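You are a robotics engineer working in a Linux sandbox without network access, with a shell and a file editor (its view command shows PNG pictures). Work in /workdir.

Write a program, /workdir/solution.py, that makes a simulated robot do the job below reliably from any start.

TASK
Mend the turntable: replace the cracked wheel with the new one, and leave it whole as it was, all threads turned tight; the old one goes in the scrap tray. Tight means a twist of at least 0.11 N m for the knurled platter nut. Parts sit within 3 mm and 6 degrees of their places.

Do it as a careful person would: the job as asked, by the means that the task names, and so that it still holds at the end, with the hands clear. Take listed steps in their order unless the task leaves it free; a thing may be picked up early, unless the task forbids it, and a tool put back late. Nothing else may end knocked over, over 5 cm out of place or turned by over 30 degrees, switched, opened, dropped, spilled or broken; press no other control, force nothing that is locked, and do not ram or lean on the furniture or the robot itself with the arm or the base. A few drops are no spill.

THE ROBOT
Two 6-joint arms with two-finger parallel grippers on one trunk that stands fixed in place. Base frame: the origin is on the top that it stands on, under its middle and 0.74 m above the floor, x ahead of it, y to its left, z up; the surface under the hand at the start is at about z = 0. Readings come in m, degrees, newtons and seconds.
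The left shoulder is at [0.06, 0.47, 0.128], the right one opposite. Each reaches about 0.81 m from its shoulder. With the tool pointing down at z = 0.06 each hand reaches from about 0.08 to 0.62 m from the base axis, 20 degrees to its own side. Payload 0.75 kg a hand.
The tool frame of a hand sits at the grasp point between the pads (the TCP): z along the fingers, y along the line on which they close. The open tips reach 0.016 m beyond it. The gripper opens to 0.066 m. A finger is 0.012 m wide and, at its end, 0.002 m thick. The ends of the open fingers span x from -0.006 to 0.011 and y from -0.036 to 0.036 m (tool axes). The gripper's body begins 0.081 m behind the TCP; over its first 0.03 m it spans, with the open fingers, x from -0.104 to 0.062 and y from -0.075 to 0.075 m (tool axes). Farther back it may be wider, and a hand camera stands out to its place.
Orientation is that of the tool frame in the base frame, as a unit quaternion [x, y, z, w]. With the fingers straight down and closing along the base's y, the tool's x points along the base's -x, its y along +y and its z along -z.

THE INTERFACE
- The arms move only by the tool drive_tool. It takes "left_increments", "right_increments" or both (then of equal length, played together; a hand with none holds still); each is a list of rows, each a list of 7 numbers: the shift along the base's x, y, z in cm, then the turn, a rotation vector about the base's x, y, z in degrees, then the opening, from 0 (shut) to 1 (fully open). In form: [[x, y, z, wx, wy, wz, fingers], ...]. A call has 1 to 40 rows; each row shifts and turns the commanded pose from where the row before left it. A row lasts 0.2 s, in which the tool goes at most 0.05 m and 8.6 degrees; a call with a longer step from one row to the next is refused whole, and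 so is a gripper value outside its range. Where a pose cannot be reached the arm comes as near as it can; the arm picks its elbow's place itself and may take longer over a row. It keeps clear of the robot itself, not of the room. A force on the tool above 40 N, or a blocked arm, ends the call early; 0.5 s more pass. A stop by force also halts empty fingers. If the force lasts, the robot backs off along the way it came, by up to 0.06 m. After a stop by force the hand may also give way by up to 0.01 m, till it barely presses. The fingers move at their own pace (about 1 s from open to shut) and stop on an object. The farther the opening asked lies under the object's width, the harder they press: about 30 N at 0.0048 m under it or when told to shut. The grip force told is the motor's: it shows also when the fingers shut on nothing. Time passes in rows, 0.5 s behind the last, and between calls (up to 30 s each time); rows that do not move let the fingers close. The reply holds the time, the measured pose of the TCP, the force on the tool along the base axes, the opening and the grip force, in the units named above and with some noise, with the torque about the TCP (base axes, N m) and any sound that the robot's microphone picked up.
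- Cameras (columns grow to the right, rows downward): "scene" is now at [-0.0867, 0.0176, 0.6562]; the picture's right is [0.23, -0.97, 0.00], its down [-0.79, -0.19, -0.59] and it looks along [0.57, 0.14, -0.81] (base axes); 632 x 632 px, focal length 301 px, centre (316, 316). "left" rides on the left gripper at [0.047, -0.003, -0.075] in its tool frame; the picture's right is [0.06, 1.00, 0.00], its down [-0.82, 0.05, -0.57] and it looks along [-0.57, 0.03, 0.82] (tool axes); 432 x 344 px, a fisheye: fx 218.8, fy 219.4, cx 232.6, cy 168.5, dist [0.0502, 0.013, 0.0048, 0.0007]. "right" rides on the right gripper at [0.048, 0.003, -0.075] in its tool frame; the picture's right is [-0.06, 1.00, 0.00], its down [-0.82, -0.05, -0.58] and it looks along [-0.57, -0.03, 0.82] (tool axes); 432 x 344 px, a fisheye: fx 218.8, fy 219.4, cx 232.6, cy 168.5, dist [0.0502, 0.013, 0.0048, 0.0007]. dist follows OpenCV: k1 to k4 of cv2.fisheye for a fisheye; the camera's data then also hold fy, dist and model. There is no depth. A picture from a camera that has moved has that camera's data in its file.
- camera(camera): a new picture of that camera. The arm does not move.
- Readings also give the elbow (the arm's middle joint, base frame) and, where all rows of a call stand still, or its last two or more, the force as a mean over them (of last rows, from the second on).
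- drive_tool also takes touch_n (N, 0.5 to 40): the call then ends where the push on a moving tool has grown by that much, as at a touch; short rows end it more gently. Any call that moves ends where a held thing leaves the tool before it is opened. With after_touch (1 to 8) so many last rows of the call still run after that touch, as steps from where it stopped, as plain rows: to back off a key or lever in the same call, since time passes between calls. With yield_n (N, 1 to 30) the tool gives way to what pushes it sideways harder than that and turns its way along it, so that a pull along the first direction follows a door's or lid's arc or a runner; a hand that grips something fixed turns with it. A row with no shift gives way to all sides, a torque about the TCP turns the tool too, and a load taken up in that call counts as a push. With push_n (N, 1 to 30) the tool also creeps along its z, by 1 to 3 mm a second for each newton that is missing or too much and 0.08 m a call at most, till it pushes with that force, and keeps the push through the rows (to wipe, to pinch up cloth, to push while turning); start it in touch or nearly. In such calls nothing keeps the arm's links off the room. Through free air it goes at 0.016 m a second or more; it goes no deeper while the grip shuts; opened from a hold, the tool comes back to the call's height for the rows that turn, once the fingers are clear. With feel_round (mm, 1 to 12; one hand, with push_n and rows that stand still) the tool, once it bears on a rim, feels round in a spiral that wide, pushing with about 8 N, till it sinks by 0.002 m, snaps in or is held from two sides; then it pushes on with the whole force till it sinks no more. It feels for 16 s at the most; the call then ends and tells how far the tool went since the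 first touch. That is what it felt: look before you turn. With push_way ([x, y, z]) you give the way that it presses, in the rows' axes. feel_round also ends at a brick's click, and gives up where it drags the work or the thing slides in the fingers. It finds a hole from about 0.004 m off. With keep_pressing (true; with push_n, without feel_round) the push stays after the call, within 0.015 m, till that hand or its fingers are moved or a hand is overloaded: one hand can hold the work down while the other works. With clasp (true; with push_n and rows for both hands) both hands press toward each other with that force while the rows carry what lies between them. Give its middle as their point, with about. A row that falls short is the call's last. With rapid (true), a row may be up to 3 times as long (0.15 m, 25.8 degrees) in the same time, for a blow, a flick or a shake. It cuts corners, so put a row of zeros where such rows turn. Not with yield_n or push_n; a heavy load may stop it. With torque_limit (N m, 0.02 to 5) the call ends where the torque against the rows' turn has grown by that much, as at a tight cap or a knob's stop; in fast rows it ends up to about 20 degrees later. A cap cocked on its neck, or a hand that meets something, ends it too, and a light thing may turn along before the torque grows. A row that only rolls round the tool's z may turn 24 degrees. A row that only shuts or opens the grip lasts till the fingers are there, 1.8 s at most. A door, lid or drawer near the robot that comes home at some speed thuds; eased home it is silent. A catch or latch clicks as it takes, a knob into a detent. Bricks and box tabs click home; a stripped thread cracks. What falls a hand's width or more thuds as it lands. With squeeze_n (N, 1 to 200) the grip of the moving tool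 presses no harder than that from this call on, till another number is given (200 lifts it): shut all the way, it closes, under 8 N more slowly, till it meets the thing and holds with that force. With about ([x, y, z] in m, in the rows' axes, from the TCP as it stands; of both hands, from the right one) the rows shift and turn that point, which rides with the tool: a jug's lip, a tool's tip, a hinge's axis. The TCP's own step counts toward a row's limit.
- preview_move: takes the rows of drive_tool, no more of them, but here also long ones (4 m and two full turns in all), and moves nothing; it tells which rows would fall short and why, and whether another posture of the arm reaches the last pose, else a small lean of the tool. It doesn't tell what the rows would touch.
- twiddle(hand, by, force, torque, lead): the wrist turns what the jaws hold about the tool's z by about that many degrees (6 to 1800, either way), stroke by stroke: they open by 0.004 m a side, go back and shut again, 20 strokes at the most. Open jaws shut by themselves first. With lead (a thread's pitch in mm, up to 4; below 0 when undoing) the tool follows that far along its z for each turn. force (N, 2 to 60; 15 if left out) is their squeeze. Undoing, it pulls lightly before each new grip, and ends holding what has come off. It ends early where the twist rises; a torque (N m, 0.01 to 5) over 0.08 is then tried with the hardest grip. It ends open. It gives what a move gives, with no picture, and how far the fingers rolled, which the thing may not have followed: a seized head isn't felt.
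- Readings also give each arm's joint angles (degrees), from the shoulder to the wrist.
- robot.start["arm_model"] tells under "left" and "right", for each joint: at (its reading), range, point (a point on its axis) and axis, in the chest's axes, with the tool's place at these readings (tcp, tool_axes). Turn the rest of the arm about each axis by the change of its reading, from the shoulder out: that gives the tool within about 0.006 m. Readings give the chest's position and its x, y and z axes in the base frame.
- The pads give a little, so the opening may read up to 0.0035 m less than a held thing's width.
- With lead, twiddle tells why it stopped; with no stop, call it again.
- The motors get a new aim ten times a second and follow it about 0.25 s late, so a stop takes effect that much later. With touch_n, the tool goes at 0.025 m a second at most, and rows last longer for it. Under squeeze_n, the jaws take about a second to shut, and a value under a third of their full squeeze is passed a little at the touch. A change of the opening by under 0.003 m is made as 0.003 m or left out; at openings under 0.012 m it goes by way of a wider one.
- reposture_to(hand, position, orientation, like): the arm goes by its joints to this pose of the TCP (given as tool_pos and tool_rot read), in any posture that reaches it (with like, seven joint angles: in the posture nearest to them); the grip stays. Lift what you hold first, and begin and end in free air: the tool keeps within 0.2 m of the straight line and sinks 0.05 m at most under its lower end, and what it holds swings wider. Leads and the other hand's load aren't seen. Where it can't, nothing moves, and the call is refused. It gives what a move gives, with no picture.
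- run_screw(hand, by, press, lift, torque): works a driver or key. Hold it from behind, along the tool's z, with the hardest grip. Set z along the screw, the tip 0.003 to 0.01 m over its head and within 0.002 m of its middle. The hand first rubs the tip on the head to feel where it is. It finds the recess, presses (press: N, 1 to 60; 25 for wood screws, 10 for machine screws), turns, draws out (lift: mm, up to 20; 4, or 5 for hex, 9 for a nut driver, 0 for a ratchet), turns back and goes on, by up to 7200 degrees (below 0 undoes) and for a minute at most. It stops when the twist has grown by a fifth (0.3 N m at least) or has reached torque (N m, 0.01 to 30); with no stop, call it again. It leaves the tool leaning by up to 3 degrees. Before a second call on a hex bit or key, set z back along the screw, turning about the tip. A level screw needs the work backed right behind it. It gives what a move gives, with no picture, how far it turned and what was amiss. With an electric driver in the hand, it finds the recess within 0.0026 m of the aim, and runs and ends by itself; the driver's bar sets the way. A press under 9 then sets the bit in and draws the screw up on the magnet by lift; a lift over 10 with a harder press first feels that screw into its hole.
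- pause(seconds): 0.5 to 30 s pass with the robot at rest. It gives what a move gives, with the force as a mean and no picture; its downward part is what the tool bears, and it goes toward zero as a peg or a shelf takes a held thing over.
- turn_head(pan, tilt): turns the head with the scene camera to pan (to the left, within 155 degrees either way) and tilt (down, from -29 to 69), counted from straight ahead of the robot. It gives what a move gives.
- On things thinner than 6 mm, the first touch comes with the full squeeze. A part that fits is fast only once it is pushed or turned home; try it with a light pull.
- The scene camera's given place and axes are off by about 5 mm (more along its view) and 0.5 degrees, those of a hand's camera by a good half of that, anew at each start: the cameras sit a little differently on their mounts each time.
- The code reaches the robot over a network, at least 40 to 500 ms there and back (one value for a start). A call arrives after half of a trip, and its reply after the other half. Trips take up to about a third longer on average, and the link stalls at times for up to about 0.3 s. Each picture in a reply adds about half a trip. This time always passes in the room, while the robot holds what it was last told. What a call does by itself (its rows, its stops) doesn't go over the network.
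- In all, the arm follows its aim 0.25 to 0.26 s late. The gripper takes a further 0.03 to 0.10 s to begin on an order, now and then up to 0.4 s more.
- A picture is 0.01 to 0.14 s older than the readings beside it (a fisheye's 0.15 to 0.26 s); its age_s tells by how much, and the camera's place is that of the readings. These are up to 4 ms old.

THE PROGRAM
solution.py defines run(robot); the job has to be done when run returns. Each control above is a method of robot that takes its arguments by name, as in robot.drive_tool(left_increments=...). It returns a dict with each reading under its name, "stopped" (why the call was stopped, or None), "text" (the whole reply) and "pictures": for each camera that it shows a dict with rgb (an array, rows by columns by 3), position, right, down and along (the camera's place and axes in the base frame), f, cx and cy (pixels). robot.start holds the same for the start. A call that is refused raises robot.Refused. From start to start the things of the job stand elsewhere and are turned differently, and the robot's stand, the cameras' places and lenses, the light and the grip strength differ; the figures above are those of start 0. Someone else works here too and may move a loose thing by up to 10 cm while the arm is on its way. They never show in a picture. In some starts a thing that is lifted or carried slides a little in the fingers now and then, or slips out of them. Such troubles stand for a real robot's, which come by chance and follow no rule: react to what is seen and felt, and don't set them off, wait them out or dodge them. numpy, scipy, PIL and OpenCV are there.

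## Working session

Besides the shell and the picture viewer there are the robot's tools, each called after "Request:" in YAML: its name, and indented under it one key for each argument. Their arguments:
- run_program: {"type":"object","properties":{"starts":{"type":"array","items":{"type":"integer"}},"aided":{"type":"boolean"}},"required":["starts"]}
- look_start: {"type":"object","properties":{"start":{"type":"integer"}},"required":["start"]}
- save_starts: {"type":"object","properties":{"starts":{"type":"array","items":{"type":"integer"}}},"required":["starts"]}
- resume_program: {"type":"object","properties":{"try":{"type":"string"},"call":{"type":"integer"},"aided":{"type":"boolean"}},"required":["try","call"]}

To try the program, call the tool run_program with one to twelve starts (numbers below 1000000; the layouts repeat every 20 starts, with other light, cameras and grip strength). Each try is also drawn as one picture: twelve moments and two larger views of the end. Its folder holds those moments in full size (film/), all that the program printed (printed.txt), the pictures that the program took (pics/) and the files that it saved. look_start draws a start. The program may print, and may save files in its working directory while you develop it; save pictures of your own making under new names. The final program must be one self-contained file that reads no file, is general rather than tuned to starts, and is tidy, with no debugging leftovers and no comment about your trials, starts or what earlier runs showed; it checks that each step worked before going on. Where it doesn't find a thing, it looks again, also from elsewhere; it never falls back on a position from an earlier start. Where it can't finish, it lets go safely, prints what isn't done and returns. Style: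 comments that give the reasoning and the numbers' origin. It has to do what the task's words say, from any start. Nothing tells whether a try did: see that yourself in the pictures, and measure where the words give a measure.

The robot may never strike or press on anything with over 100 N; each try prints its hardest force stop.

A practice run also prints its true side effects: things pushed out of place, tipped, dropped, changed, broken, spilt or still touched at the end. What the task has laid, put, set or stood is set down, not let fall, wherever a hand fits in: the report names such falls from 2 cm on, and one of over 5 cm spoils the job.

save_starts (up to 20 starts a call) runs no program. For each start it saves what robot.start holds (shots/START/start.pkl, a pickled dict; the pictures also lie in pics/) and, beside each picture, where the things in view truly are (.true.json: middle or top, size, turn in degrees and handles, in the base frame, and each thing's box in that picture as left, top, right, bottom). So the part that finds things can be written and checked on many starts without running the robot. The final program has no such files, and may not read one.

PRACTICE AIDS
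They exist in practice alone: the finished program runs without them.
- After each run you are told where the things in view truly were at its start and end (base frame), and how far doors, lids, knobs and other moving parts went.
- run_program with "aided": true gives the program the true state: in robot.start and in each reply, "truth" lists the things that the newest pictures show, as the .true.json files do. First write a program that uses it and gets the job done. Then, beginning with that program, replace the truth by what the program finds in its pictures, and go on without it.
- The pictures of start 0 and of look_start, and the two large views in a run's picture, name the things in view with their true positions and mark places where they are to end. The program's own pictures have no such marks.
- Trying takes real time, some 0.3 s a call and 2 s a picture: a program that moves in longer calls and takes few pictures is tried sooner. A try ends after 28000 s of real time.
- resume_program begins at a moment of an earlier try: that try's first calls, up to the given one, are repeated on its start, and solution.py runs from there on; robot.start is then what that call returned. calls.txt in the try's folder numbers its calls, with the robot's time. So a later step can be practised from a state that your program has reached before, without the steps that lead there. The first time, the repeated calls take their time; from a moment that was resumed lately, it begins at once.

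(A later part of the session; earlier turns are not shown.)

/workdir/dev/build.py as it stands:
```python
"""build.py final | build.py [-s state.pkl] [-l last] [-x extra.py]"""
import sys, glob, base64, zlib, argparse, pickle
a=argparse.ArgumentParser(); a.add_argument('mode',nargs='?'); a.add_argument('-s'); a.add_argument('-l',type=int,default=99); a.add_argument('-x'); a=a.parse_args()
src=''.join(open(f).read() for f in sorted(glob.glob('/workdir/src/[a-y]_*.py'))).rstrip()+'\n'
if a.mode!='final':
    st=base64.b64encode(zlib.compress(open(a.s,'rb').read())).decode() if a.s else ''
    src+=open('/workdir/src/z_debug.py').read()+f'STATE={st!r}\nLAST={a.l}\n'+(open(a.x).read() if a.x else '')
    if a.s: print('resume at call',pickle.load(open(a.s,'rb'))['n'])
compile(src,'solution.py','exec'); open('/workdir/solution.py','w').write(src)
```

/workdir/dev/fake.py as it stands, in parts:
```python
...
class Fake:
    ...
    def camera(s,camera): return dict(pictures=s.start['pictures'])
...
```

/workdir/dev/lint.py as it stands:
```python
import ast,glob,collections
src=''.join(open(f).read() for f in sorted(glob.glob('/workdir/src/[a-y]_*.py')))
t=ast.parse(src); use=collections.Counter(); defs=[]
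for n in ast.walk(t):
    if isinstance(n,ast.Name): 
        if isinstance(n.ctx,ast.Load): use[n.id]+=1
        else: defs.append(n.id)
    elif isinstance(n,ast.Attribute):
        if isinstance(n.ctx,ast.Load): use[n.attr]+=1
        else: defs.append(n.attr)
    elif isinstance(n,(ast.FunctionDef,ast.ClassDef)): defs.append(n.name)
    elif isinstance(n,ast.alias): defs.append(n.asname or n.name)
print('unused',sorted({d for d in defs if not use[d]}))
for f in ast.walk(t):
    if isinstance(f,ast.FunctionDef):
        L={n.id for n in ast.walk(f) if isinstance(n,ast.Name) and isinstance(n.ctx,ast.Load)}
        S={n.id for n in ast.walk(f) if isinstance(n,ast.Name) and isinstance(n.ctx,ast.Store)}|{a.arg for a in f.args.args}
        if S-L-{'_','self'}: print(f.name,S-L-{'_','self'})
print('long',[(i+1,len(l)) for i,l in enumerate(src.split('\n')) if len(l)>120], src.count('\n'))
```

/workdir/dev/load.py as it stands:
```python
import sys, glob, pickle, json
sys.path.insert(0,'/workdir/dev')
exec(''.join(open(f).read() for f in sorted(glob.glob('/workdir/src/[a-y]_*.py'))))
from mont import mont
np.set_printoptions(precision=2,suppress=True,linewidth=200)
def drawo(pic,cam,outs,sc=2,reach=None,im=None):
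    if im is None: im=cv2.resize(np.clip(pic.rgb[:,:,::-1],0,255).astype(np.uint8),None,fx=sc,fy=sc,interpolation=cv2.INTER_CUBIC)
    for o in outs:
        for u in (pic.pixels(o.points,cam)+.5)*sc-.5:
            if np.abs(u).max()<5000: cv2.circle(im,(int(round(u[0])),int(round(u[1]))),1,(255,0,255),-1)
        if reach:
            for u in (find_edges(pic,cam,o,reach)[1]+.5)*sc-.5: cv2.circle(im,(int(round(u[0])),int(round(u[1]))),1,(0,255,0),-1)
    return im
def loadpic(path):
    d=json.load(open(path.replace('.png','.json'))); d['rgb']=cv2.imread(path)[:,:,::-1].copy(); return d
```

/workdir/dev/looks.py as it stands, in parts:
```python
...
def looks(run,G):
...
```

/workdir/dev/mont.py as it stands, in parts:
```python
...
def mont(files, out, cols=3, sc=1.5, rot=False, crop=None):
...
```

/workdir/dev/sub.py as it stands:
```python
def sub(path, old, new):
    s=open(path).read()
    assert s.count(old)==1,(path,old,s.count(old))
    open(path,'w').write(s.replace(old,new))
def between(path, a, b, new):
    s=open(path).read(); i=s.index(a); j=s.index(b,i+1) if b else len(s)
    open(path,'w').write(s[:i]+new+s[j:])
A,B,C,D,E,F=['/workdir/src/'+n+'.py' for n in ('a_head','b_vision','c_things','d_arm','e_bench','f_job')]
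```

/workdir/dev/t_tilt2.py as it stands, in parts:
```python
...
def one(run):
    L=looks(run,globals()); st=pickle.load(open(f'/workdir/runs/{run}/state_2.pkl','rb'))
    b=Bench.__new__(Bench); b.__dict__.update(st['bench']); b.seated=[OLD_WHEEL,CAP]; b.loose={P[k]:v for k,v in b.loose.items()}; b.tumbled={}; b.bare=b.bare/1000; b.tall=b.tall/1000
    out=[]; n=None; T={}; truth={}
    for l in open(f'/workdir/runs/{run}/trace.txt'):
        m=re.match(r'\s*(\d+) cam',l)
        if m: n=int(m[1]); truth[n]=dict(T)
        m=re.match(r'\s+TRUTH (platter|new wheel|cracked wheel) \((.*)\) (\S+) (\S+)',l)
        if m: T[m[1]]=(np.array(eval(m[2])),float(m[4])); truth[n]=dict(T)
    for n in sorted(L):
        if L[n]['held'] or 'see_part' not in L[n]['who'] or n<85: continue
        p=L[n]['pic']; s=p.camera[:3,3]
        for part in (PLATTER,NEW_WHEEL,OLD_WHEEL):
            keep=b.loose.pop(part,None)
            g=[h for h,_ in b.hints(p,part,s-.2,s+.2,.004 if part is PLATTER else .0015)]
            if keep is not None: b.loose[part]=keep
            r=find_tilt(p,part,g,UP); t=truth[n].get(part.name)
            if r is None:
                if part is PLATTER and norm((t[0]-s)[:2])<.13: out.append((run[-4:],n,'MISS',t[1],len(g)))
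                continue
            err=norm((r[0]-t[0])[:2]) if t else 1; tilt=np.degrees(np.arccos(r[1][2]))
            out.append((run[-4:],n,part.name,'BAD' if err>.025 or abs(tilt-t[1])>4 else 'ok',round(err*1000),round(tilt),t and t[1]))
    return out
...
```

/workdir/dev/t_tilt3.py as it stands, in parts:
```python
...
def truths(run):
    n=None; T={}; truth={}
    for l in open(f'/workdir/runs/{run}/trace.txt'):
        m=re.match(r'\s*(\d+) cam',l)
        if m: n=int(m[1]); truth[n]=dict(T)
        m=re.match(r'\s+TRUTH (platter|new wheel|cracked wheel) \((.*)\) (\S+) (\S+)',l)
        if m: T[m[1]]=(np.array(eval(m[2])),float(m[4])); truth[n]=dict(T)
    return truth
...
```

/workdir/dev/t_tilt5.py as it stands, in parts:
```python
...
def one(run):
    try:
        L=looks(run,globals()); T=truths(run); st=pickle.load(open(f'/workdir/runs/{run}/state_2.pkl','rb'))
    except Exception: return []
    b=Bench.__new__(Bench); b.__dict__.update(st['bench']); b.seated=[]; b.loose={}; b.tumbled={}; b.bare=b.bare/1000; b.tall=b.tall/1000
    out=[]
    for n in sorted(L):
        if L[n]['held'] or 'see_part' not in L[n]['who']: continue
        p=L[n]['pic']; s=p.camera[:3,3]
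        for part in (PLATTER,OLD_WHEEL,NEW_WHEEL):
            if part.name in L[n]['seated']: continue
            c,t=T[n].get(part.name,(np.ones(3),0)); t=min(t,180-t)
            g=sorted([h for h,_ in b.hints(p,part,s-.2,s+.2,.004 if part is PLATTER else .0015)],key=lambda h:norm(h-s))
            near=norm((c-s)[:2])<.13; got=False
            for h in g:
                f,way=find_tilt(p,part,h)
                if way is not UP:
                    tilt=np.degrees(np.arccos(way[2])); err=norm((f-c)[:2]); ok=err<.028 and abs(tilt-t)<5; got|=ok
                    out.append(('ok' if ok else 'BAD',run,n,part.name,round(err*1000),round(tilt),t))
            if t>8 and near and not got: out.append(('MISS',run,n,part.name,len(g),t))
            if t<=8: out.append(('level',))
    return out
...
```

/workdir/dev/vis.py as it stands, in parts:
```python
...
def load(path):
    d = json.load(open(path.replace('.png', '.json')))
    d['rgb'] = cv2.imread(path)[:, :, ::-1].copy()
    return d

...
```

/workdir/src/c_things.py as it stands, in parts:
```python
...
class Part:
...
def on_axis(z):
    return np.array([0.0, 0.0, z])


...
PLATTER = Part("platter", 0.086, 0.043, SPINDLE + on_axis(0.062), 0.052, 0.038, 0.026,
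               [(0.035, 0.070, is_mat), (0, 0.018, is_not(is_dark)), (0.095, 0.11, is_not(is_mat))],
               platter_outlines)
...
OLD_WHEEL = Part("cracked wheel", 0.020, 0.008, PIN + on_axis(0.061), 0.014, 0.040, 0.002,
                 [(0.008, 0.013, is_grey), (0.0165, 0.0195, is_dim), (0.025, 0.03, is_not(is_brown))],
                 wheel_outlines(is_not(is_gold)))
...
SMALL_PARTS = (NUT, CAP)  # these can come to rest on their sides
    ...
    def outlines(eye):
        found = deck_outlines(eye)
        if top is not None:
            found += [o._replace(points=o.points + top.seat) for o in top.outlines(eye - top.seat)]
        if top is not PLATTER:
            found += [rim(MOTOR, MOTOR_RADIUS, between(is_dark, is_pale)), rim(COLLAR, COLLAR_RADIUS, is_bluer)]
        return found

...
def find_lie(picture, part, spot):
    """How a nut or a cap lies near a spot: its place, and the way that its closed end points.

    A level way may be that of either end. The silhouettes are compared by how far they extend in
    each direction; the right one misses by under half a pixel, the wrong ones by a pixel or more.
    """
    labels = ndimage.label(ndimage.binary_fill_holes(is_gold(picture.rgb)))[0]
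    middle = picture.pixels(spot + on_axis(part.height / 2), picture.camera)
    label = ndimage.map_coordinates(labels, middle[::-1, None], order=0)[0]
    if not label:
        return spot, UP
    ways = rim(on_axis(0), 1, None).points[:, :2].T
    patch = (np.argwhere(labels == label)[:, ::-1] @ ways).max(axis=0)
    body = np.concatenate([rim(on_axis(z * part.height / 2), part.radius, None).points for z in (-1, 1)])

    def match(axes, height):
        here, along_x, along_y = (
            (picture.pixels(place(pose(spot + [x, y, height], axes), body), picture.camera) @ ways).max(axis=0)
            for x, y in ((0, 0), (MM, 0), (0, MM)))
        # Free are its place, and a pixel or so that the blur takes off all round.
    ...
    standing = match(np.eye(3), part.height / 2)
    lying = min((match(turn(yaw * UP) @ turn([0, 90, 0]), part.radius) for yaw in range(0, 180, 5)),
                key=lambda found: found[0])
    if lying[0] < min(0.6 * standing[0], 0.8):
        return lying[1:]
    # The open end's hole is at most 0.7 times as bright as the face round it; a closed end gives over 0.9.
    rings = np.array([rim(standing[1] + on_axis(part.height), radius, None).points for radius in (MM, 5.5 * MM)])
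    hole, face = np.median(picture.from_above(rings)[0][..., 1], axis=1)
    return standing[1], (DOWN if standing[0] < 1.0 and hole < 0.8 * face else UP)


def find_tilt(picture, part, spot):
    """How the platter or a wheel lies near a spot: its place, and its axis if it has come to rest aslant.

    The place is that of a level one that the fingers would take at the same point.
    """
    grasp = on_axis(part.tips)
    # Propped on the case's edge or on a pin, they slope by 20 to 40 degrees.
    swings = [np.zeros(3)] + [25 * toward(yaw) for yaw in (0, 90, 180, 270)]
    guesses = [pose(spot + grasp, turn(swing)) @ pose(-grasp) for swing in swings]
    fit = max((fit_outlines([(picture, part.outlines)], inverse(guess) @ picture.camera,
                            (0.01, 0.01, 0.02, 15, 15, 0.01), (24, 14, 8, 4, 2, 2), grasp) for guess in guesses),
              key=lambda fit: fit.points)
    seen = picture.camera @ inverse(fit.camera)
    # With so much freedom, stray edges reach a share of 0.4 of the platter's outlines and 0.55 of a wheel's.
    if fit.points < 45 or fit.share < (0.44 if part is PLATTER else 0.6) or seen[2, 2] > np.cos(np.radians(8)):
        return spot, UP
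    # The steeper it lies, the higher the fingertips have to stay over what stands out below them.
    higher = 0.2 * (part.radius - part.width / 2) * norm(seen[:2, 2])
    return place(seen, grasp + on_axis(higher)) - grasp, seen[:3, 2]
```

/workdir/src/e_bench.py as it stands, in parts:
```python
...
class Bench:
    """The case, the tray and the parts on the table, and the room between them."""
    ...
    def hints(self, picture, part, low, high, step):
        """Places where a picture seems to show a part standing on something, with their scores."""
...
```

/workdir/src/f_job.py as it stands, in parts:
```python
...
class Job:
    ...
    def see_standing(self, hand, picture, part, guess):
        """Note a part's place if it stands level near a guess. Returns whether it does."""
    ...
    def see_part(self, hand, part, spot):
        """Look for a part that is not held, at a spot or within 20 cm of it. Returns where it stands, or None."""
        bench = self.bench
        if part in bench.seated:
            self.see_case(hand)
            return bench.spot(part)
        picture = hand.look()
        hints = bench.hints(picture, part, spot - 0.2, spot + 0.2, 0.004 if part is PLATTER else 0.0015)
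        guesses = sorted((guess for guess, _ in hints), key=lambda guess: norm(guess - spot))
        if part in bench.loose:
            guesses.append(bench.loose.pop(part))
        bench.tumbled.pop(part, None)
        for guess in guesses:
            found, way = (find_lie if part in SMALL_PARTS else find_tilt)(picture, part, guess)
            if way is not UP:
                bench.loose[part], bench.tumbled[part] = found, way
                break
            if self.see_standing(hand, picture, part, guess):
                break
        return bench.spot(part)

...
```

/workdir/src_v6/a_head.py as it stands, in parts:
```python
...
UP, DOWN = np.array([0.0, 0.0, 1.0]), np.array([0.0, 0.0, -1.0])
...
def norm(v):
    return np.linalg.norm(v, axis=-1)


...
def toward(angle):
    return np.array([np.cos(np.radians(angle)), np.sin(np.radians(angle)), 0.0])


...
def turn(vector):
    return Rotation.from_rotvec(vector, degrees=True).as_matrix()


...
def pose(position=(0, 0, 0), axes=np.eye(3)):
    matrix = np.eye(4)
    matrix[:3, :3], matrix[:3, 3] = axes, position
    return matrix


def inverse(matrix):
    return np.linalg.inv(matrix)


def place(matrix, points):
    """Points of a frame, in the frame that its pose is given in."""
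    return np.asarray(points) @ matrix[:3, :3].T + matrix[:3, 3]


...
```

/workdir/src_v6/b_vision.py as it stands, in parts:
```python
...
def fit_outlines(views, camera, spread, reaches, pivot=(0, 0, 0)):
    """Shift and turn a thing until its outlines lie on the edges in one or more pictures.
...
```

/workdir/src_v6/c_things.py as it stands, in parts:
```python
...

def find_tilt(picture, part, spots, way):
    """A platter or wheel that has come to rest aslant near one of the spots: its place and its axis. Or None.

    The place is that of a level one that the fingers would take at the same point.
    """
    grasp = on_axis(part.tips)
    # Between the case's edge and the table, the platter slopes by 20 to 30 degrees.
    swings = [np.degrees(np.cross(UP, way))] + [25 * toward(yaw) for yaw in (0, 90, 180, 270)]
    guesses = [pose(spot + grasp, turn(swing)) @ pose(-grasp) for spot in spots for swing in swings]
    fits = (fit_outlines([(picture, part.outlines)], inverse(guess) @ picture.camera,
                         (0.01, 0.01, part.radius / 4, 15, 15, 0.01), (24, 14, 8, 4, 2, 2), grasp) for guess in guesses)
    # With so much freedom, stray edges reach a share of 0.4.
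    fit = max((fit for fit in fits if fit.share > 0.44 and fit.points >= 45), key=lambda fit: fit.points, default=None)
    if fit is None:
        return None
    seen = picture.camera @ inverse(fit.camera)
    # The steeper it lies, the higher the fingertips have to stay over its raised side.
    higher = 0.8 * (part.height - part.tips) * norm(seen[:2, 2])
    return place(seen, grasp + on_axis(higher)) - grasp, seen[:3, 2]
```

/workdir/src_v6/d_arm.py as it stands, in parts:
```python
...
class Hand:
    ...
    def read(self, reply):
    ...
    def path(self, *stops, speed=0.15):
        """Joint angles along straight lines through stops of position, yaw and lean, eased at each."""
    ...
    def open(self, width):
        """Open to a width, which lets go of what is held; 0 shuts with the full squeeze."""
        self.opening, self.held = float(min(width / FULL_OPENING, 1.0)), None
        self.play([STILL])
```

```bash
cd /workdir && cat > dev/t_tilt6.py <<'EOF'
exec(open('/workdir/dev/t_tilt3.py').read().split("if __name__")[0])
ims=[]
for run,n,part in (('026_start2001',147,PLATTER),('026_start3302',157,PLATTER),('027_start2714',372,PLATTER),('027_start3913',382,PLATTER),('027_start3913',455,PLATTER),('027_start2916',307,OLD_WHEEL)):
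    L=looks(run,globals()); T=truths(run); st=pickle.load(open(f'/workdir/runs/{run}/state_2.pkl','rb'))
    b=Bench.__new__(Bench); b.__dict__.update(st['bench']); b.seated=[]; b.loose={}; b.tumbled={}; b.bare=b.bare/1000; b.tall=b.tall/1000
    p=L[n]['pic']; s=p.camera[:3,3]
    g=sorted([h for h,_ in b.hints(p,part,s-.2,s+.2,.004 if part is PLATTER else .0015)],key=lambda h:norm(h-s))
    print(run,n,L[n]['who'],T[n].get(part.name),np.round(np.array(g)*1000))
    done=False
    for h in g[:2]:
        grasp=on_axis(part.tips); r=[]
        for swing in [np.zeros(3)]+[25*toward(y) for y in (0,90,180,270)]:
            guess=pose(h+grasp,turn(swing))@pose(-grasp)
            f=fit_outlines([(p,part.outlines)],inverse(guess)@p.camera,(0.01,0.01,0.02,15,15,0.01),(24,14,8,4,2,2),grasp)
            r.append(f); print('   ',f.points,round(f.share,2),round(np.degrees(np.arccos((p.camera@inverse(f.camera))[2,2]))),end=';')
        sf=fit_outlines([(p,part.outlines)],inverse(pose(h))@p.camera,(0.005,0.005,0.004,1,1,.01),(24,10,6,4,2,2),on_axis(part.height/2)); print(' standing',sf.points,round(sf.share,2))
        f=max(r,key=lambda f:f.points)
        if not done and (find_tilt(p,part,h)[1] is not UP or h is g[:2][-1]): ims.append(drawo(p,f.camera,part.outlines(f.camera[:3,3]),1.5)); done=True
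mont(ims,'/workdir/pics/m.png',3,1)
EOF
python3 dev/t_tilt6.py
```

```text
026_start2001 147 take/reach_round/see_part (array([0.34, 0.51, 0.02]), 0.0) [[294. 480.   0.]
 [289. 476.   0.]
 [322. 472.   0.]
 [344. 515.   0.]
 [336. 468.   0.]
 [286. 446.   0.]
 [372. 440.   0.]
 [348. 602.   0.]
 [395. 580.   0.]
 [414. 472.   0.]]
    33 0.26 25;    61 0.47 27;    1 0.01 25;    2 0.02 17;    58 0.44 27; standing 2 0.02
    25 0.19 30;    36 0.27 26;    1 0.01 24;    1 0.01 23;    38 0.29 27; standing 1 0.01
026_start3302 157 take/reach_round/see_part (array([0.39, 0.52, 0.02]), 0.0) [[336. 497.   0.]
 [393. 523.   0.]]
    57 0.46 33;    54 0.43 33;    1 0.01 25;    0 0.0 25;    54 0.44 33; standing 2 0.02
    97 0.75 0;    97 0.75 0;    97 0.75 0;    99 0.76 0;    36 0.24 32; standing 97 0.75
027_start2714 372 take/reach_round/see_part (array([0.35, 0.47, 0.02]), 0.0) [[318. 433.   0.]
 [326. 433.   0.]
 [353. 474.   0.]
 [283. 415.   0.]
 [270. 521.   0.]
 [366. 393.   0.]
 [371. 557.   0.]
 [414. 416.   0.]]
    36 0.27 18;    69 0.51 29;    50 0.37 25;    1 0.01 26;    71 0.53 29; standing 0 0.0
    28 0.22 12;    67 0.5 28;    23 0.17 23;    1 0.01 25;    71 0.53 29; standing 1 0.01
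027_start3913 382 take/reach_round/see_part (array([0.35, 0.47, 0.02]), 0.0) [[299. 456.   0.]
 [291. 456.   0.]
 [303. 452.   0.]
 [294. 448.   0.]
 [350. 476.   0.]
 [281. 416.   0.]
 [367. 393.   0.]
 [368. 563.   0.]
 [414. 423.   0.]
 [411. 533.   0.]]
    67 0.51 26;    67 0.51 26;    33 0.25 25;    68 0.51 26;    38 0.28 34; standing 2 0.02
    68 0.52 26;    67 0.51 26;    2 0.02 30;    2 0.02 19;    67 0.51 26; standing 1 0.01
027_start3913 455 take/reach_round/see_part (array([0.39, 0.44, 0.02]), 0.0) [[355. 418.   0.]
 [386. 449.   0.]
 [317. 391.   0.]
 [401. 368.   0.]
 [412. 533.   0.]
 [449. 393.   0.]
 [453. 501.   0.]]
    48 0.37 15;    47 0.36 15;    52 0.4 9;    1 0.01 26;    62 0.47 23; standing 1 0.01
    119 0.89 1;    119 0.89 1;    119 0.89 1;    119 0.89 1;    119 0.89 1; standing 120 0.9
027_start2916 307 fetch/locate/see_part (array([ 0.3 , -0.26,  0.01]), 0.0) [[ 95.  25.  58.]
 [ 95.  17.  58.]
 [ 94.  17.  58.]
 [-12. -58.   0.]]
    19 0.16 34;    17 0.14 35;    12 0.1 79;    12 0.1 30;    27 0.23 67; standing 8 0.07
    17 0.14 33;    20 0.17 33;    0 0.0 25;    12 0.1 32;    27 0.23 68; standing 7 0.06
```

View /workdir/pics/m.png

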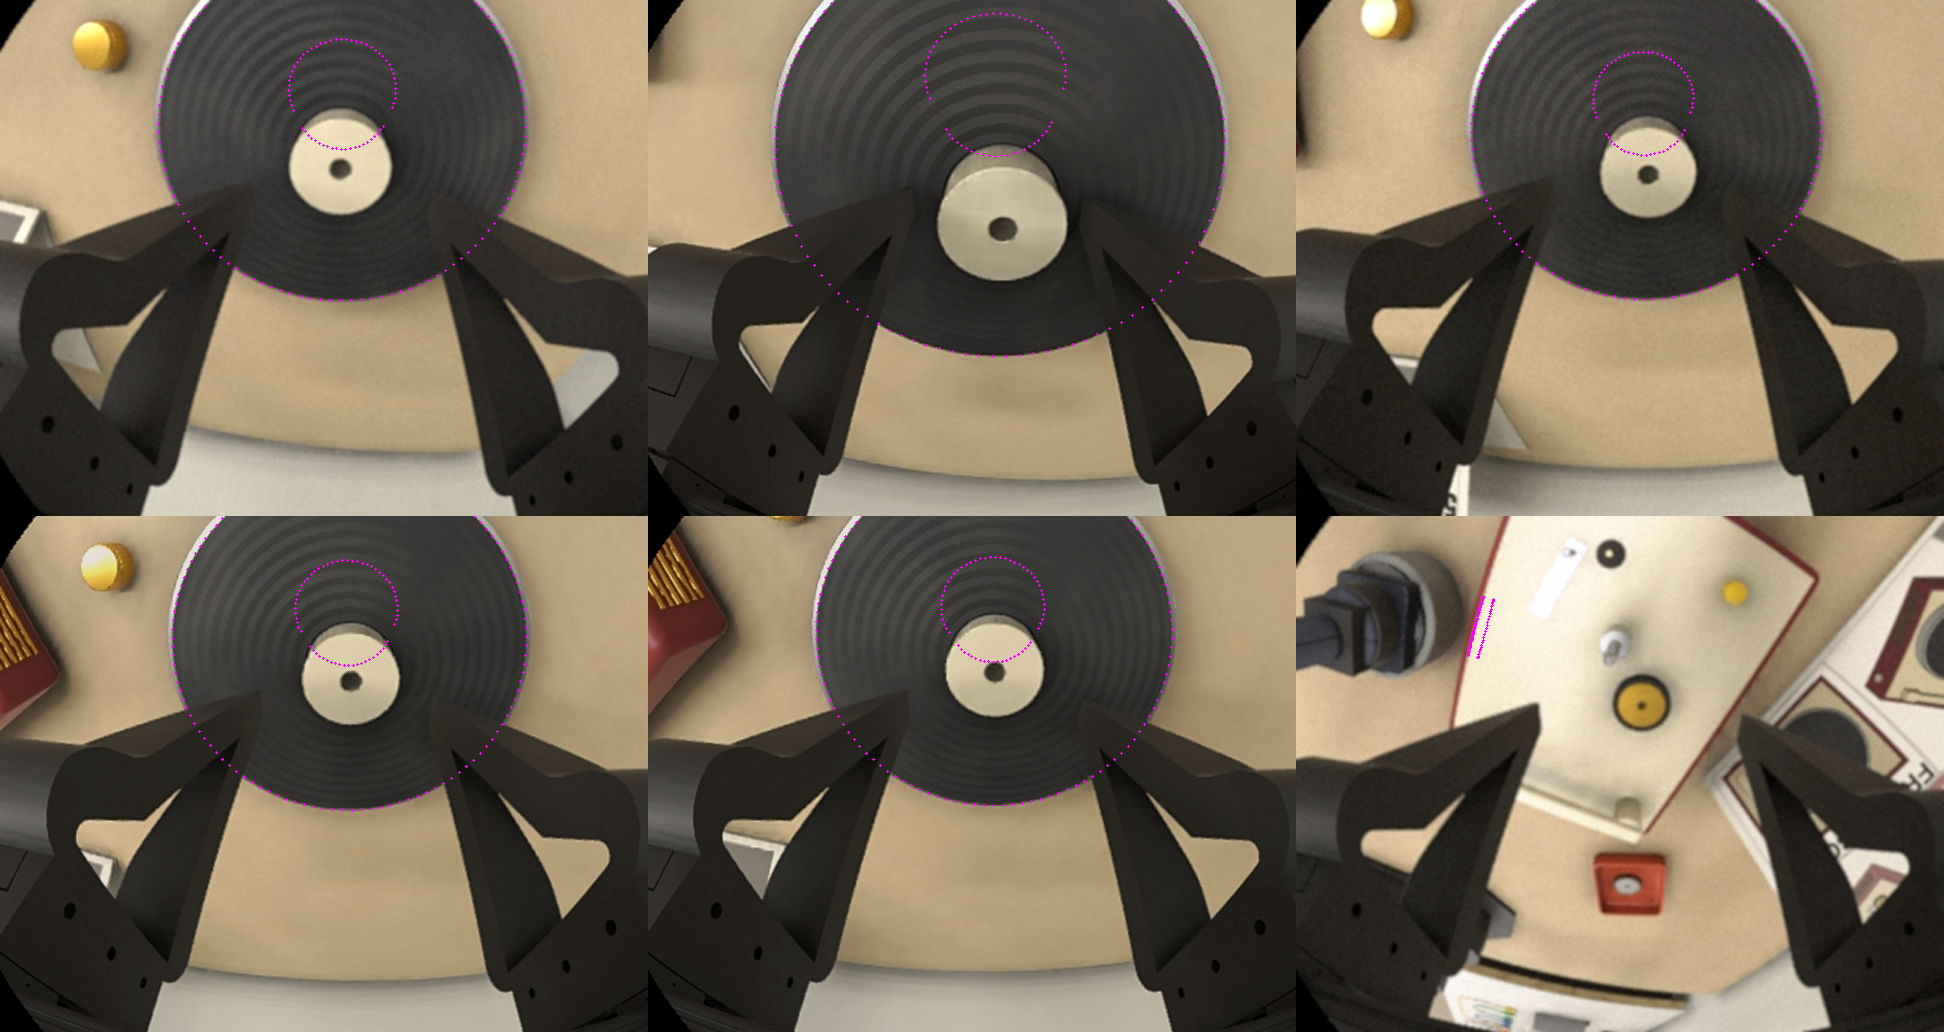

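```bash
cd /workdir && cat > /tmp/e.py <<'EOF'
import sys; sys.path.insert(0,'/workdir/dev')
from sub import *
between(C,'def find_tilt',None,'''def find_tilt(picture, part, spots, way):
    """How the platter or a wheel lies if it has come to rest aslant near one of the spots: its place and its axis.

    The place is that of a level one that the fingers would take at the same point.
    """
    grasp = on_axis(part.tips)
    # Propped on the case's edge or on a pin, they slope by 20 to 40 degrees.
    swings = [np.degrees(np.cross(UP, way))] + [25 * toward(yaw) for yaw in (0, 90, 180, 270)]
    guesses = [pose(spot + grasp, turn(swing)) @ pose(-grasp) for spot in spots for swing in swings]
    fits = (fit_outlines([(picture, part.outlines)], inverse(guess) @ picture.camera,
                         (0.01, 0.01, 0.02, 15, 15, 0.01), (24, 14, 8, 4, 2, 2), grasp) for guess in guesses)
    # With so much freedom, stray edges reach a share of 0.4 of the platter's outlines, and more of a wheel's.
    fit = max((fit for fit in fits if fit.share > (0.44 if part is PLATTER else 0.6) and fit.points >= 45),
              key=lambda fit: fit.points, default=None)
    seen = np.eye(4) if fit is None else picture.camera @ inverse(fit.camera)
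    slope = norm(seen[:2, 2])
    if slope < np.sin(np.radians(8)):
        return None
    # The steeper it lies, the higher the fingertips have to stay over what stands out below them.
    return place(seen, grasp + on_axis(0.2 * (part.radius - part.width / 2) * slope)) - grasp, seen[:3, 2]
''')
sub(C,'''    """How a nut or a cap lies near a spot: its place, and the way that its closed end points.
''','''    """How a nut or a cap lies if it has tumbled near a spot: its place, and the way that its closed end points.
''')
sub(C,'''    if not label:
        return spot, UP
''','''    if not label:
        return None
''')
sub(C,'''    return standing[1], (DOWN if standing[0] < 1.0 and hole < 0.8 * face else UP)
''','''    return (standing[1], DOWN) if standing[0] < 1.0 and hole < 0.8 * face else None
''')
sub(F,'''        bench.tumbled.pop(part, None)
        for guess in guesses:
            found, way = (find_lie if part in SMALL_PARTS else find_tilt)(picture, part, guess)
            if way is not UP:
                bench.loose[part], bench.tumbled[part] = found, way
                break
            if self.see_standing(hand, picture, part, guess):
                break
''','''        way = bench.tumbled.pop(part, UP)
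        aslant = None if part in SMALL_PARTS else find_tilt(picture, part, guesses, way)
        for guess in guesses:
            lie = find_lie(picture, part, guess) if part in SMALL_PARTS else aslant
            if lie is not None:
                bench.loose[part], bench.tumbled[part] = lie
            if lie is not None or self.see_standing(hand, picture, part, guess):
                break
''')
EOF
python3 /tmp/e.py && python3 dev/lint.py
python3 - <<'EOF'
s=open('/workdir/dev/t_tilt5.py').read()
a=s.index('            for h in g:'); b=s.index("            if t>8 and near")
s=s[:a]+'''            r=find_tilt(p,part,g,UP)
            if r is not None:
                f,way=r; tilt=np.degrees(np.arccos(way[2])); err=norm((f-c)[:2]); ok=err<.028 and abs(tilt-t)<5; got|=ok
                out.append(('ok' if ok else 'BAD',run,n,part.name,round(err*1000),round(tilt),t))
'''+s[b:]
open('/workdir/dev/t_tilt5.py','w').write(s)
EOF
time python3 dev/t_tilt5.py 025 026 027 | grep -v "MISS 027_start3[12]"
```

```text
unused ['_', '__init__', 'run']
deck_outlines {'eye'}
tray_outlines {'eye'}
long [] 1745
Counter({'level': 2021, 'ok': 184, 'MISS': 16, 'BAD': 2})
MISS 025_start3913 119 platter 0 23.0
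MISS 025_start3913 181 platter 0 23.0
MISS 025_start3913 243 platter 0 23.0
BAD 027_start2001 222 cracked wheel 12 30 36.0
MISS 027_start2001 222 cracked wheel 3 36.0
BAD 027_start2916 307 cracked wheel 370 54 0.0
real	3m45.955s
user	6m58.309s
sys	0m1.342s
```

```bash
cd /workdir && python3 dev/build.py -l 8 -x dev/x_wheel.py
```

```text
(no output)
```

Request:
run_program:
  starts: [3913,2001,2409,3302,3505,3708,4015,2612,2714,2916,3118,3200]
  aided: true

```text
start 3913: the program ran to its end; ended at 830 s after 515 calls; force stops 0; side effects: none; picture: runs/028_start3913/film.png
truly, at the start (base frame, m): turntable case middle [0.281, 0.156, 0.057], turned -156.0 degrees; new wheel middle [0.306, -0.066, 0.004], turned 123.0 degrees; platter middle [0.305, 0.166, 0.084], turned -156.0 degrees; knurled platter nut middle [0.305, 0.166, 0.113], turned -156.0 degrees; scrap tray top [0.339, -0.203, 0.004], turned -120.0 degrees; scrap tray middle [0.339, -0.203, 0.011], turned -120.0 degrees; service leaflet middle [0.596, 0.045, 0.133], turned -99.0 degrees
truly, at the end (base frame, m): turntable case middle [0.281, 0.156, 0.057], turned -156.0 degrees; platter middle [0.305, 0.167, 0.084], turned -96.0 degrees; knurled platter nut middle [0.302, 0.346, 0.007], turned 142.0 degrees; cracked wheel middle [0.337, -0.201, 0.008], turned 107.0 degrees; scrap tray top [0.339, -0.202, 0.004], turned -120.0 degrees; scrap tray middle [0.339, -0.202, 0.011], turned -120.0 degrees
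PLAN [0.022, 0.058, 0.152]
Trouble in scrap_wheel: the cracked wheel has slipped out of the fingers
Trouble in fit_wheel: the new wheel has slipped out of the fingers
Trouble in fit_platter: the platter has slipped out of the fingers
Trouble in fit_platter: the platter has slipped out of the fingers
END 515

start 2001: the program ran to its end; ended at 988 s after 545 calls; force stops 0; side effects: none; picture: runs/028_start2001/film.png
truly, at the start (base frame, m): turntable case middle [0.215, 0.178, 0.057], turned -61.0 degrees; new wheel middle [0.151, -0.075, 0.004], turned 104.0 degrees; platter middle [0.203, 0.201, 0.084], turned -61.0 degrees; knurled platter nut middle [0.203, 0.201, 0.113], turned -61.0 degrees; scrap tray top [0.275, -0.165, 0.004], turned 114.0 degrees; scrap tray middle [0.275, -0.165, 0.011], turned 114.0 degrees; service leaflet middle [0.503, 0.102, 0.133], turned -92.0 degrees
truly, at the end (base frame, m): turntable case middle [0.215, 0.178, 0.057], turned -61.0 degrees; platter middle [0.202, 0.2, 0.084], turned 34.0 degrees; knurled platter nut middle [0.307, 0.388, 0.007], turned -78.0 degrees; cracked wheel middle [0.271, -0.159, 0.008], turned 40.0 degrees; scrap tray top [0.273, -0.16, 0.004], turned 114.0 degrees; scrap tray middle [0.273, -0.16, 0.011], turned 114.0 degrees; service leaflet middle [0.503, 0.102, 0.133], turned -92.0 degrees
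PLAN [0.124, 0.02, 0.156]
Trouble in scrap_wheel: the cracked wheel has slipped out of the fingers
Trouble in scrap_wheel: the left hand has met something on its way down
Trouble in fit_wheel: the new wheel has slipped out of the fingers
Trouble in fit_platter: the platter has slipped out of the fingers
END 545

start 2409: the program ran to its end; ended at 896 s after 559 calls; force stops 0; side effects: none; picture: runs/028_start2409/film.png
truly, at the start (base frame, m): turntable case middle [0.343, 0.222, 0.057], turned -79.0 degrees; new wheel middle [0.321, 0.017, 0.004], turned -163.0 degrees; platter middle [0.338, 0.248, 0.084], turned -79.0 degrees; knurled platter nut middle [0.338, 0.248, 0.113], turned -79.0 degrees; scrap tray top [0.439, -0.084, 0.004], turned -99.0 degrees; scrap tray middle [0.439, -0.084, 0.011], turned -99.0 degrees
truly, at the end (base frame, m): turntable case middle [0.343, 0.222, 0.057], turned -79.0 degrees; platter middle [0.337, 0.248, 0.084], turned 3.0 degrees; knurled platter nut middle [0.311, 0.416, 0.007], turned 139.0 degrees; cracked wheel middle [0.438, -0.085, 0.008], turned -149.0 degrees; scrap tray top [0.441, -0.082, 0.004], turned -99.0 degrees; service leaflet middle [0.602, 0.214, 0.133], turned -92.0 degrees
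PLAN [0.068, 0.015, 0.152]
Trouble in scrap_wheel: the cracked wheel has slipped out of the fingers
Trouble in fit_wheel: the new wheel has slipped out of the fingers
Trouble in fit_platter: the platter has slipped out of the fingers
END 559

start 3302: the program ran to its end; ended at 794 s after 491 calls; force stops 0; side effects: none; picture: runs/028_start3302/film.png
truly, at the start (base frame, m): turntable case middle [0.258, 0.226, 0.057], turned -87.0 degrees; new wheel middle [0.194, -0.049, 0.004], turned 106.0 degrees; platter middle [0.257, 0.252, 0.084], turned -87.0 degrees; knurled platter nut middle [0.257, 0.252, 0.113], turned -87.0 degrees; scrap tray top [0.359, -0.007, 0.004], turned 55.0 degrees; service leaflet middle [0.579, 0.154, 0.133], turned -83.0 degrees
truly, at the end (base frame, m): turntable case middle [0.258, 0.227, 0.057], turned -87.0 degrees; platter middle [0.256, 0.253, 0.084], turned -34.0 degrees; knurled platter nut middle [0.289, 0.429, 0.007], turned -96.0 degrees; cracked wheel middle [0.361, -0.006, 0.008], turned 168.0 degrees; scrap tray top [0.359, -0.007, 0.004], turned 55.0 degrees; service leaflet middle [0.579, 0.154, 0.133], turned -83.0 degrees
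PLAN [0.093, 0.02, 0.062]
Trouble in scrap_wheel: the cracked wheel has slipped out of the fingers
Trouble in fit_wheel: the new wheel has slipped out of the fingers
Trouble in fit_platter: the platter has slipped out of the fingers
END 491

start 3505: the program ran to its end; ended at 869 s after 550 calls; force stops 0; side effects: none; picture: runs/028_start3505/film.png
truly, at the start (base frame, m): turntable case middle [0.26, 0.121, 0.057], turned -85.0 degrees; new wheel middle [0.261, -0.193, 0.004], turned -26.0 degrees; platter middle [0.257, 0.147, 0.084], turned -85.0 degrees; knurled platter nut middle [0.257, 0.147, 0.113], turned -85.0 degrees; scrap tray top [0.431, -0.101, 0.004], turned -91.0 degrees; scrap tray middle [0.431, -0.101, 0.011], turned -91.0 degrees; service leaflet middle [0.651, 0.155, 0.133], turned -82.0 degrees
truly, at the end (base frame, m): turntable case middle [0.26, 0.121, 0.057], turned -85.0 degrees; platter middle [0.257, 0.148, 0.084], turned -44.0 degrees; knurled platter nut middle [0.278, 0.321, 0.007], turned -178.0 degrees; cracked wheel middle [0.432, -0.092, 0.008], turned -138.0 degrees; scrap tray top [0.433, -0.095, 0.004], turned -91.0 degrees; scrap tray middle [0.433, -0.095, 0.011], turned -91.0 degrees
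PLAN [0.118, 0.013, 0.084]
Trouble in scrap_wheel: the cracked wheel has slipped out of the fingers
Trouble in fit_wheel: the new wheel has slipped out of the fingers
Trouble in fit_platter: the platter has slipped out of the fingers
END 550

start 3708: the program ran to its end; ended at 839 s after 543 calls; force stops 0; side effects: none; picture: runs/028_start3708/film.png
truly, at the start (base frame, m): turntable case middle [0.27, 0.054, 0.057], turned -142.0 degrees; new wheel middle [0.262, -0.293, 0.004], turned -149.0 degrees; platter middle [0.291, 0.07, 0.084], turned -142.0 degrees; knurled platter nut middle [0.291, 0.07, 0.113], turned -142.0 degrees; scrap tray top [0.378, -0.281, 0.004], turned -71.0 degrees; scrap tray middle [0.378, -0.281, 0.011], turned -71.0 degrees; service leaflet middle [0.591, 0.052, 0.133], turned -92.0 degrees
truly, at the end (base frame, m): turntable case middle [0.27, 0.055, 0.057], turned -142.0 degrees; platter middle [0.291, 0.071, 0.084], turned -74.0 degrees; knurled platter nut middle [0.299, 0.279, 0.007], turned 110.0 degrees; cracked wheel middle [0.373, -0.273, 0.008], turned -77.0 degrees; scrap tray top [0.378, -0.281, 0.004], turned -71.0 degrees; scrap tray middle [0.378, -0.281, 0.011], turned -71.0 degrees
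PLAN [0.042, 0.02, 0.17]
Trouble in scrap_wheel: the cracked wheel has slipped out of the fingers
Trouble in fit_wheel: the new wheel has slipped out of the fingers
Trouble in fit_platter: the platter has slipped out of the fingers
Trouble in fit_platter: the platter has slipped out of the fingers
END 543

start 4015: the program ran to its end; ended at 658 s after 444 calls; force stops 0; side effects: none; picture: runs/028_start4015/film.png
truly, at the start (base frame, m): turntable case middle [0.252, 0.259, 0.057], turned -126.0 degrees; new wheel middle [0.349, 0.059, 0.004], turned 92.0 degrees; platter middle [0.267, 0.28, 0.084], turned -126.0 degrees; knurled platter nut middle [0.267, 0.28, 0.113], turned -126.0 degrees; scrap tray top [0.181, -0.021, 0.004], turned -24.0 degrees; service leaflet middle [0.58, 0.194, 0.133], turned -83.0 degrees
truly, at the end (base frame, m): turntable case middle [0.252, 0.259, 0.057], turned -126.0 degrees; platter middle [0.268, 0.279, 0.084], turned -67.0 degrees; knurled platter nut middle [0.361, 0.464, 0.007], turned 159.0 degrees; cracked wheel middle [0.179, -0.019, 0.008], turned 63.0 degrees; scrap tray top [0.181, -0.021, 0.004], turned -24.0 degrees; service leaflet middle [0.58, 0.194, 0.133], turned -83.0 degrees
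PLAN [0.063, 0.069, 0.018]
Trouble in scrap_wheel: the cracked wheel has slipped out of the fingers
Trouble in fit_wheel: the new wheel has slipped out of the fingers
Trouble in fit_platter: the platter has slipped out of the fingers
END 444

start 2612: the program ran to its end; ended at 861 s after 503 calls; force stops 0; side effects: none; picture: runs/028_start2612/film.png
truly, at the start (base frame, m): turntable case middle [0.274, 0.234, 0.057], turned -123.0 degrees; new wheel middle [0.145, -0.079, 0.004], turned 171.0 degrees; platter middle [0.288, 0.256, 0.084], turned -123.0 degrees; knurled platter nut middle [0.288, 0.256, 0.113], turned -123.0 degrees; scrap tray top [0.27, -0.024, 0.004], turned -11.0 degrees; service leaflet middle [0.587, 0.222, 0.133], turned -94.0 degrees
truly, at the end (base frame, m): turntable case middle [0.274, 0.234, 0.057], turned -124.0 degrees; platter middle [0.288, 0.256, 0.084], turned 151.0 degrees; knurled platter nut middle [0.317, 0.479, 0.007], turned 162.0 degrees; cracked wheel middle [0.27, -0.023, 0.008], turned -111.0 degrees; scrap tray top [0.27, -0.024, 0.004], turned -11.0 degrees; service leaflet middle [0.587, 0.222, 0.133], turned -94.0 degrees
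PLAN [0.09, 0.057, 0.101]
Trouble in scrap_wheel: the cracked wheel has slipped out of the fingers
Trouble in fit_wheel: the new wheel has slipped out of the fingers
Trouble in fit_platter: the platter has slipped out of the fingers
END 503

start 2714: the program ran to its end; ended at 870 s after 519 calls; force stops 0; side effects: none; picture: runs/028_start2714/film.png
truly, at the start (base frame, m): turntable case middle [0.219, 0.142, 0.057], turned -103.0 degrees; new wheel middle [0.287, -0.155, 0.004], turned -105.0 degrees; platter middle [0.225, 0.167, 0.084], turned -103.0 degrees; knurled platter nut middle [0.225, 0.167, 0.113], turned -103.0 degrees; scrap tray top [0.417, -0.111, 0.004], turned -70.0 degrees; scrap tray middle [0.417, -0.111, 0.011], turned -70.0 degrees; service leaflet middle [0.644, 0.123, 0.133], turned -88.0 degrees
truly, at the end (base frame, m): turntable case middle [0.219, 0.142, 0.057], turned -103.0 degrees; platter middle [0.225, 0.167, 0.084], turned -47.0 degrees; knurled platter nut middle [0.276, 0.339, 0.007], turned 175.0 degrees; cracked wheel middle [0.416, -0.109, 0.008], turned -53.0 degrees; scrap tray top [0.417, -0.111, 0.004], turned -70.0 degrees; scrap tray middle [0.417, -0.111, 0.011], turned -70.0 degrees
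PLAN [0.055, 0.028, 0.056]
Trouble in scrap_wheel: the cracked wheel has slipped out of the fingers
Trouble in fit_wheel: the new wheel has slipped out of the fingers
Trouble in fit_platter: the platter has slipped out of the fingers
END 519

start 2916: the program ran to its end; ended at 876 s after 526 calls; force stops 0; side effects: none; picture: runs/028_start2916/film.png
truly, at the start (base frame, m): turntable case middle [0.18, 0.015, 0.057], turned -95.0 degrees; new wheel middle [0.123, -0.186, 0.004], turned 3.0 degrees; platter middle [0.182, 0.041, 0.084], turned -95.0 degrees; knurled platter nut middle [0.182, 0.041, 0.113], turned -95.0 degrees; scrap tray top [0.301, -0.26, 0.004], turned 111.0 degrees; service leaflet middle [0.45, 0.112, 0.133], turned -103.0 degrees; scrap tray middle [0.301, -0.26, 0.011], turned 111.0 degrees
truly, at the end (base frame, m): turntable case middle [0.18, 0.015, 0.057], turned -95.0 degrees; platter middle [0.182, 0.041, 0.084], turned -62.0 degrees; knurled platter nut middle [0.239, 0.257, 0.007], turned -171.0 degrees; cracked wheel middle [0.298, -0.26, 0.008], turned 156.0 degrees; scrap tray top [0.301, -0.26, 0.004], turned 111.0 degrees; scrap tray middle [0.301, -0.26, 0.011], turned 111.0 degrees; service leaflet middle [0.45, 0.112, 0.133], turned -103.0 degrees
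PLAN [0.123, 0.077, 0.039]
Trouble in scrap_wheel: the cracked wheel has slipped out of the fingers
Trouble in fit_wheel: the new wheel has slipped out of the fingers
Trouble in fit_platter: the platter has slipped out of the fingers
END 526

start 3118: the program ran to its end; ended at 882 s after 524 calls; force stops 0; side effects: none; picture: runs/028_start3118/film.png
truly, at the start (base frame, m): turntable case middle [0.248, 0.111, 0.057], turned -65.0 degrees; new wheel middle [0.445, 0.053, 0.004], turned 56.0 degrees; platter middle [0.237, 0.135, 0.084], turned -65.0 degrees; knurled platter nut middle [0.237, 0.135, 0.113], turned -65.0 degrees; scrap tray top [0.357, -0.174, 0.004], turned -112.0 degrees; scrap tray middle [0.357, -0.174, 0.011], turned -112.0 degrees; service leaflet middle [0.64, 0.113, 0.133], turned -98.0 degrees
truly, at the end (base frame, m): turntable case middle [0.248, 0.111, 0.057], turned -65.0 degrees; platter middle [0.236, 0.135, 0.084], turned -17.0 degrees; knurled platter nut middle [0.254, 0.334, 0.007], turned -113.0 degrees; cracked wheel middle [0.355, -0.174, 0.008], turned -108.0 degrees; scrap tray top [0.357, -0.175, 0.004], turned -112.0 degrees; scrap tray middle [0.357, -0.175, 0.011], turned -112.0 degrees
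PLAN [0.046, 0.014, 0.154]
Trouble in scrap_wheel: the cracked wheel has slipped out of the fingers
Trouble in fit_wheel: the new wheel has slipped out of the fingers
Trouble in fit_platter: the platter has slipped out of the fingers
END 524

start 3200: the program ran to its end; ended at 937 s after 559 calls; force stops 0; side effects: none; picture: runs/028_start3200/film.png
truly, at the start (base frame, m): turntable case middle [0.259, 0.189, 0.057], turned -43.0 degrees; new wheel middle [0.234, -0.153, 0.004], turned 145.0 degrees; platter middle [0.24, 0.206, 0.084], turned -43.0 degrees; knurled platter nut middle [0.24, 0.206, 0.113], turned -43.0 degrees; scrap tray top [0.419, -0.113, 0.004], turned -56.0 degrees; scrap tray middle [0.419, -0.113, 0.011], turned -56.0 degrees
truly, at the end (base frame, m): turntable case middle [0.259, 0.189, 0.057], turned -43.0 degrees; platter middle [0.24, 0.206, 0.084], turned 47.0 degrees; knurled platter nut middle [0.328, 0.385, 0.007], turned -123.0 degrees; cracked wheel middle [0.417, -0.114, 0.008], turned -48.0 degrees; scrap tray top [0.42, -0.112, 0.004], turned -56.0 degrees
PLAN [0.062, 0.011, 0.055]
Trouble in scrap_wheel: the cracked wheel has slipped out of the fingers
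Trouble in fit_wheel: the new wheel has slipped out of the fingers
Trouble in fit_platter: the platter has slipped out of the fingers
END 559
```

```bash
cd /workdir && cp -r src src_v7 && python3 dev/build.py -x dev/x_drop.py
```

```text
(no output)
```

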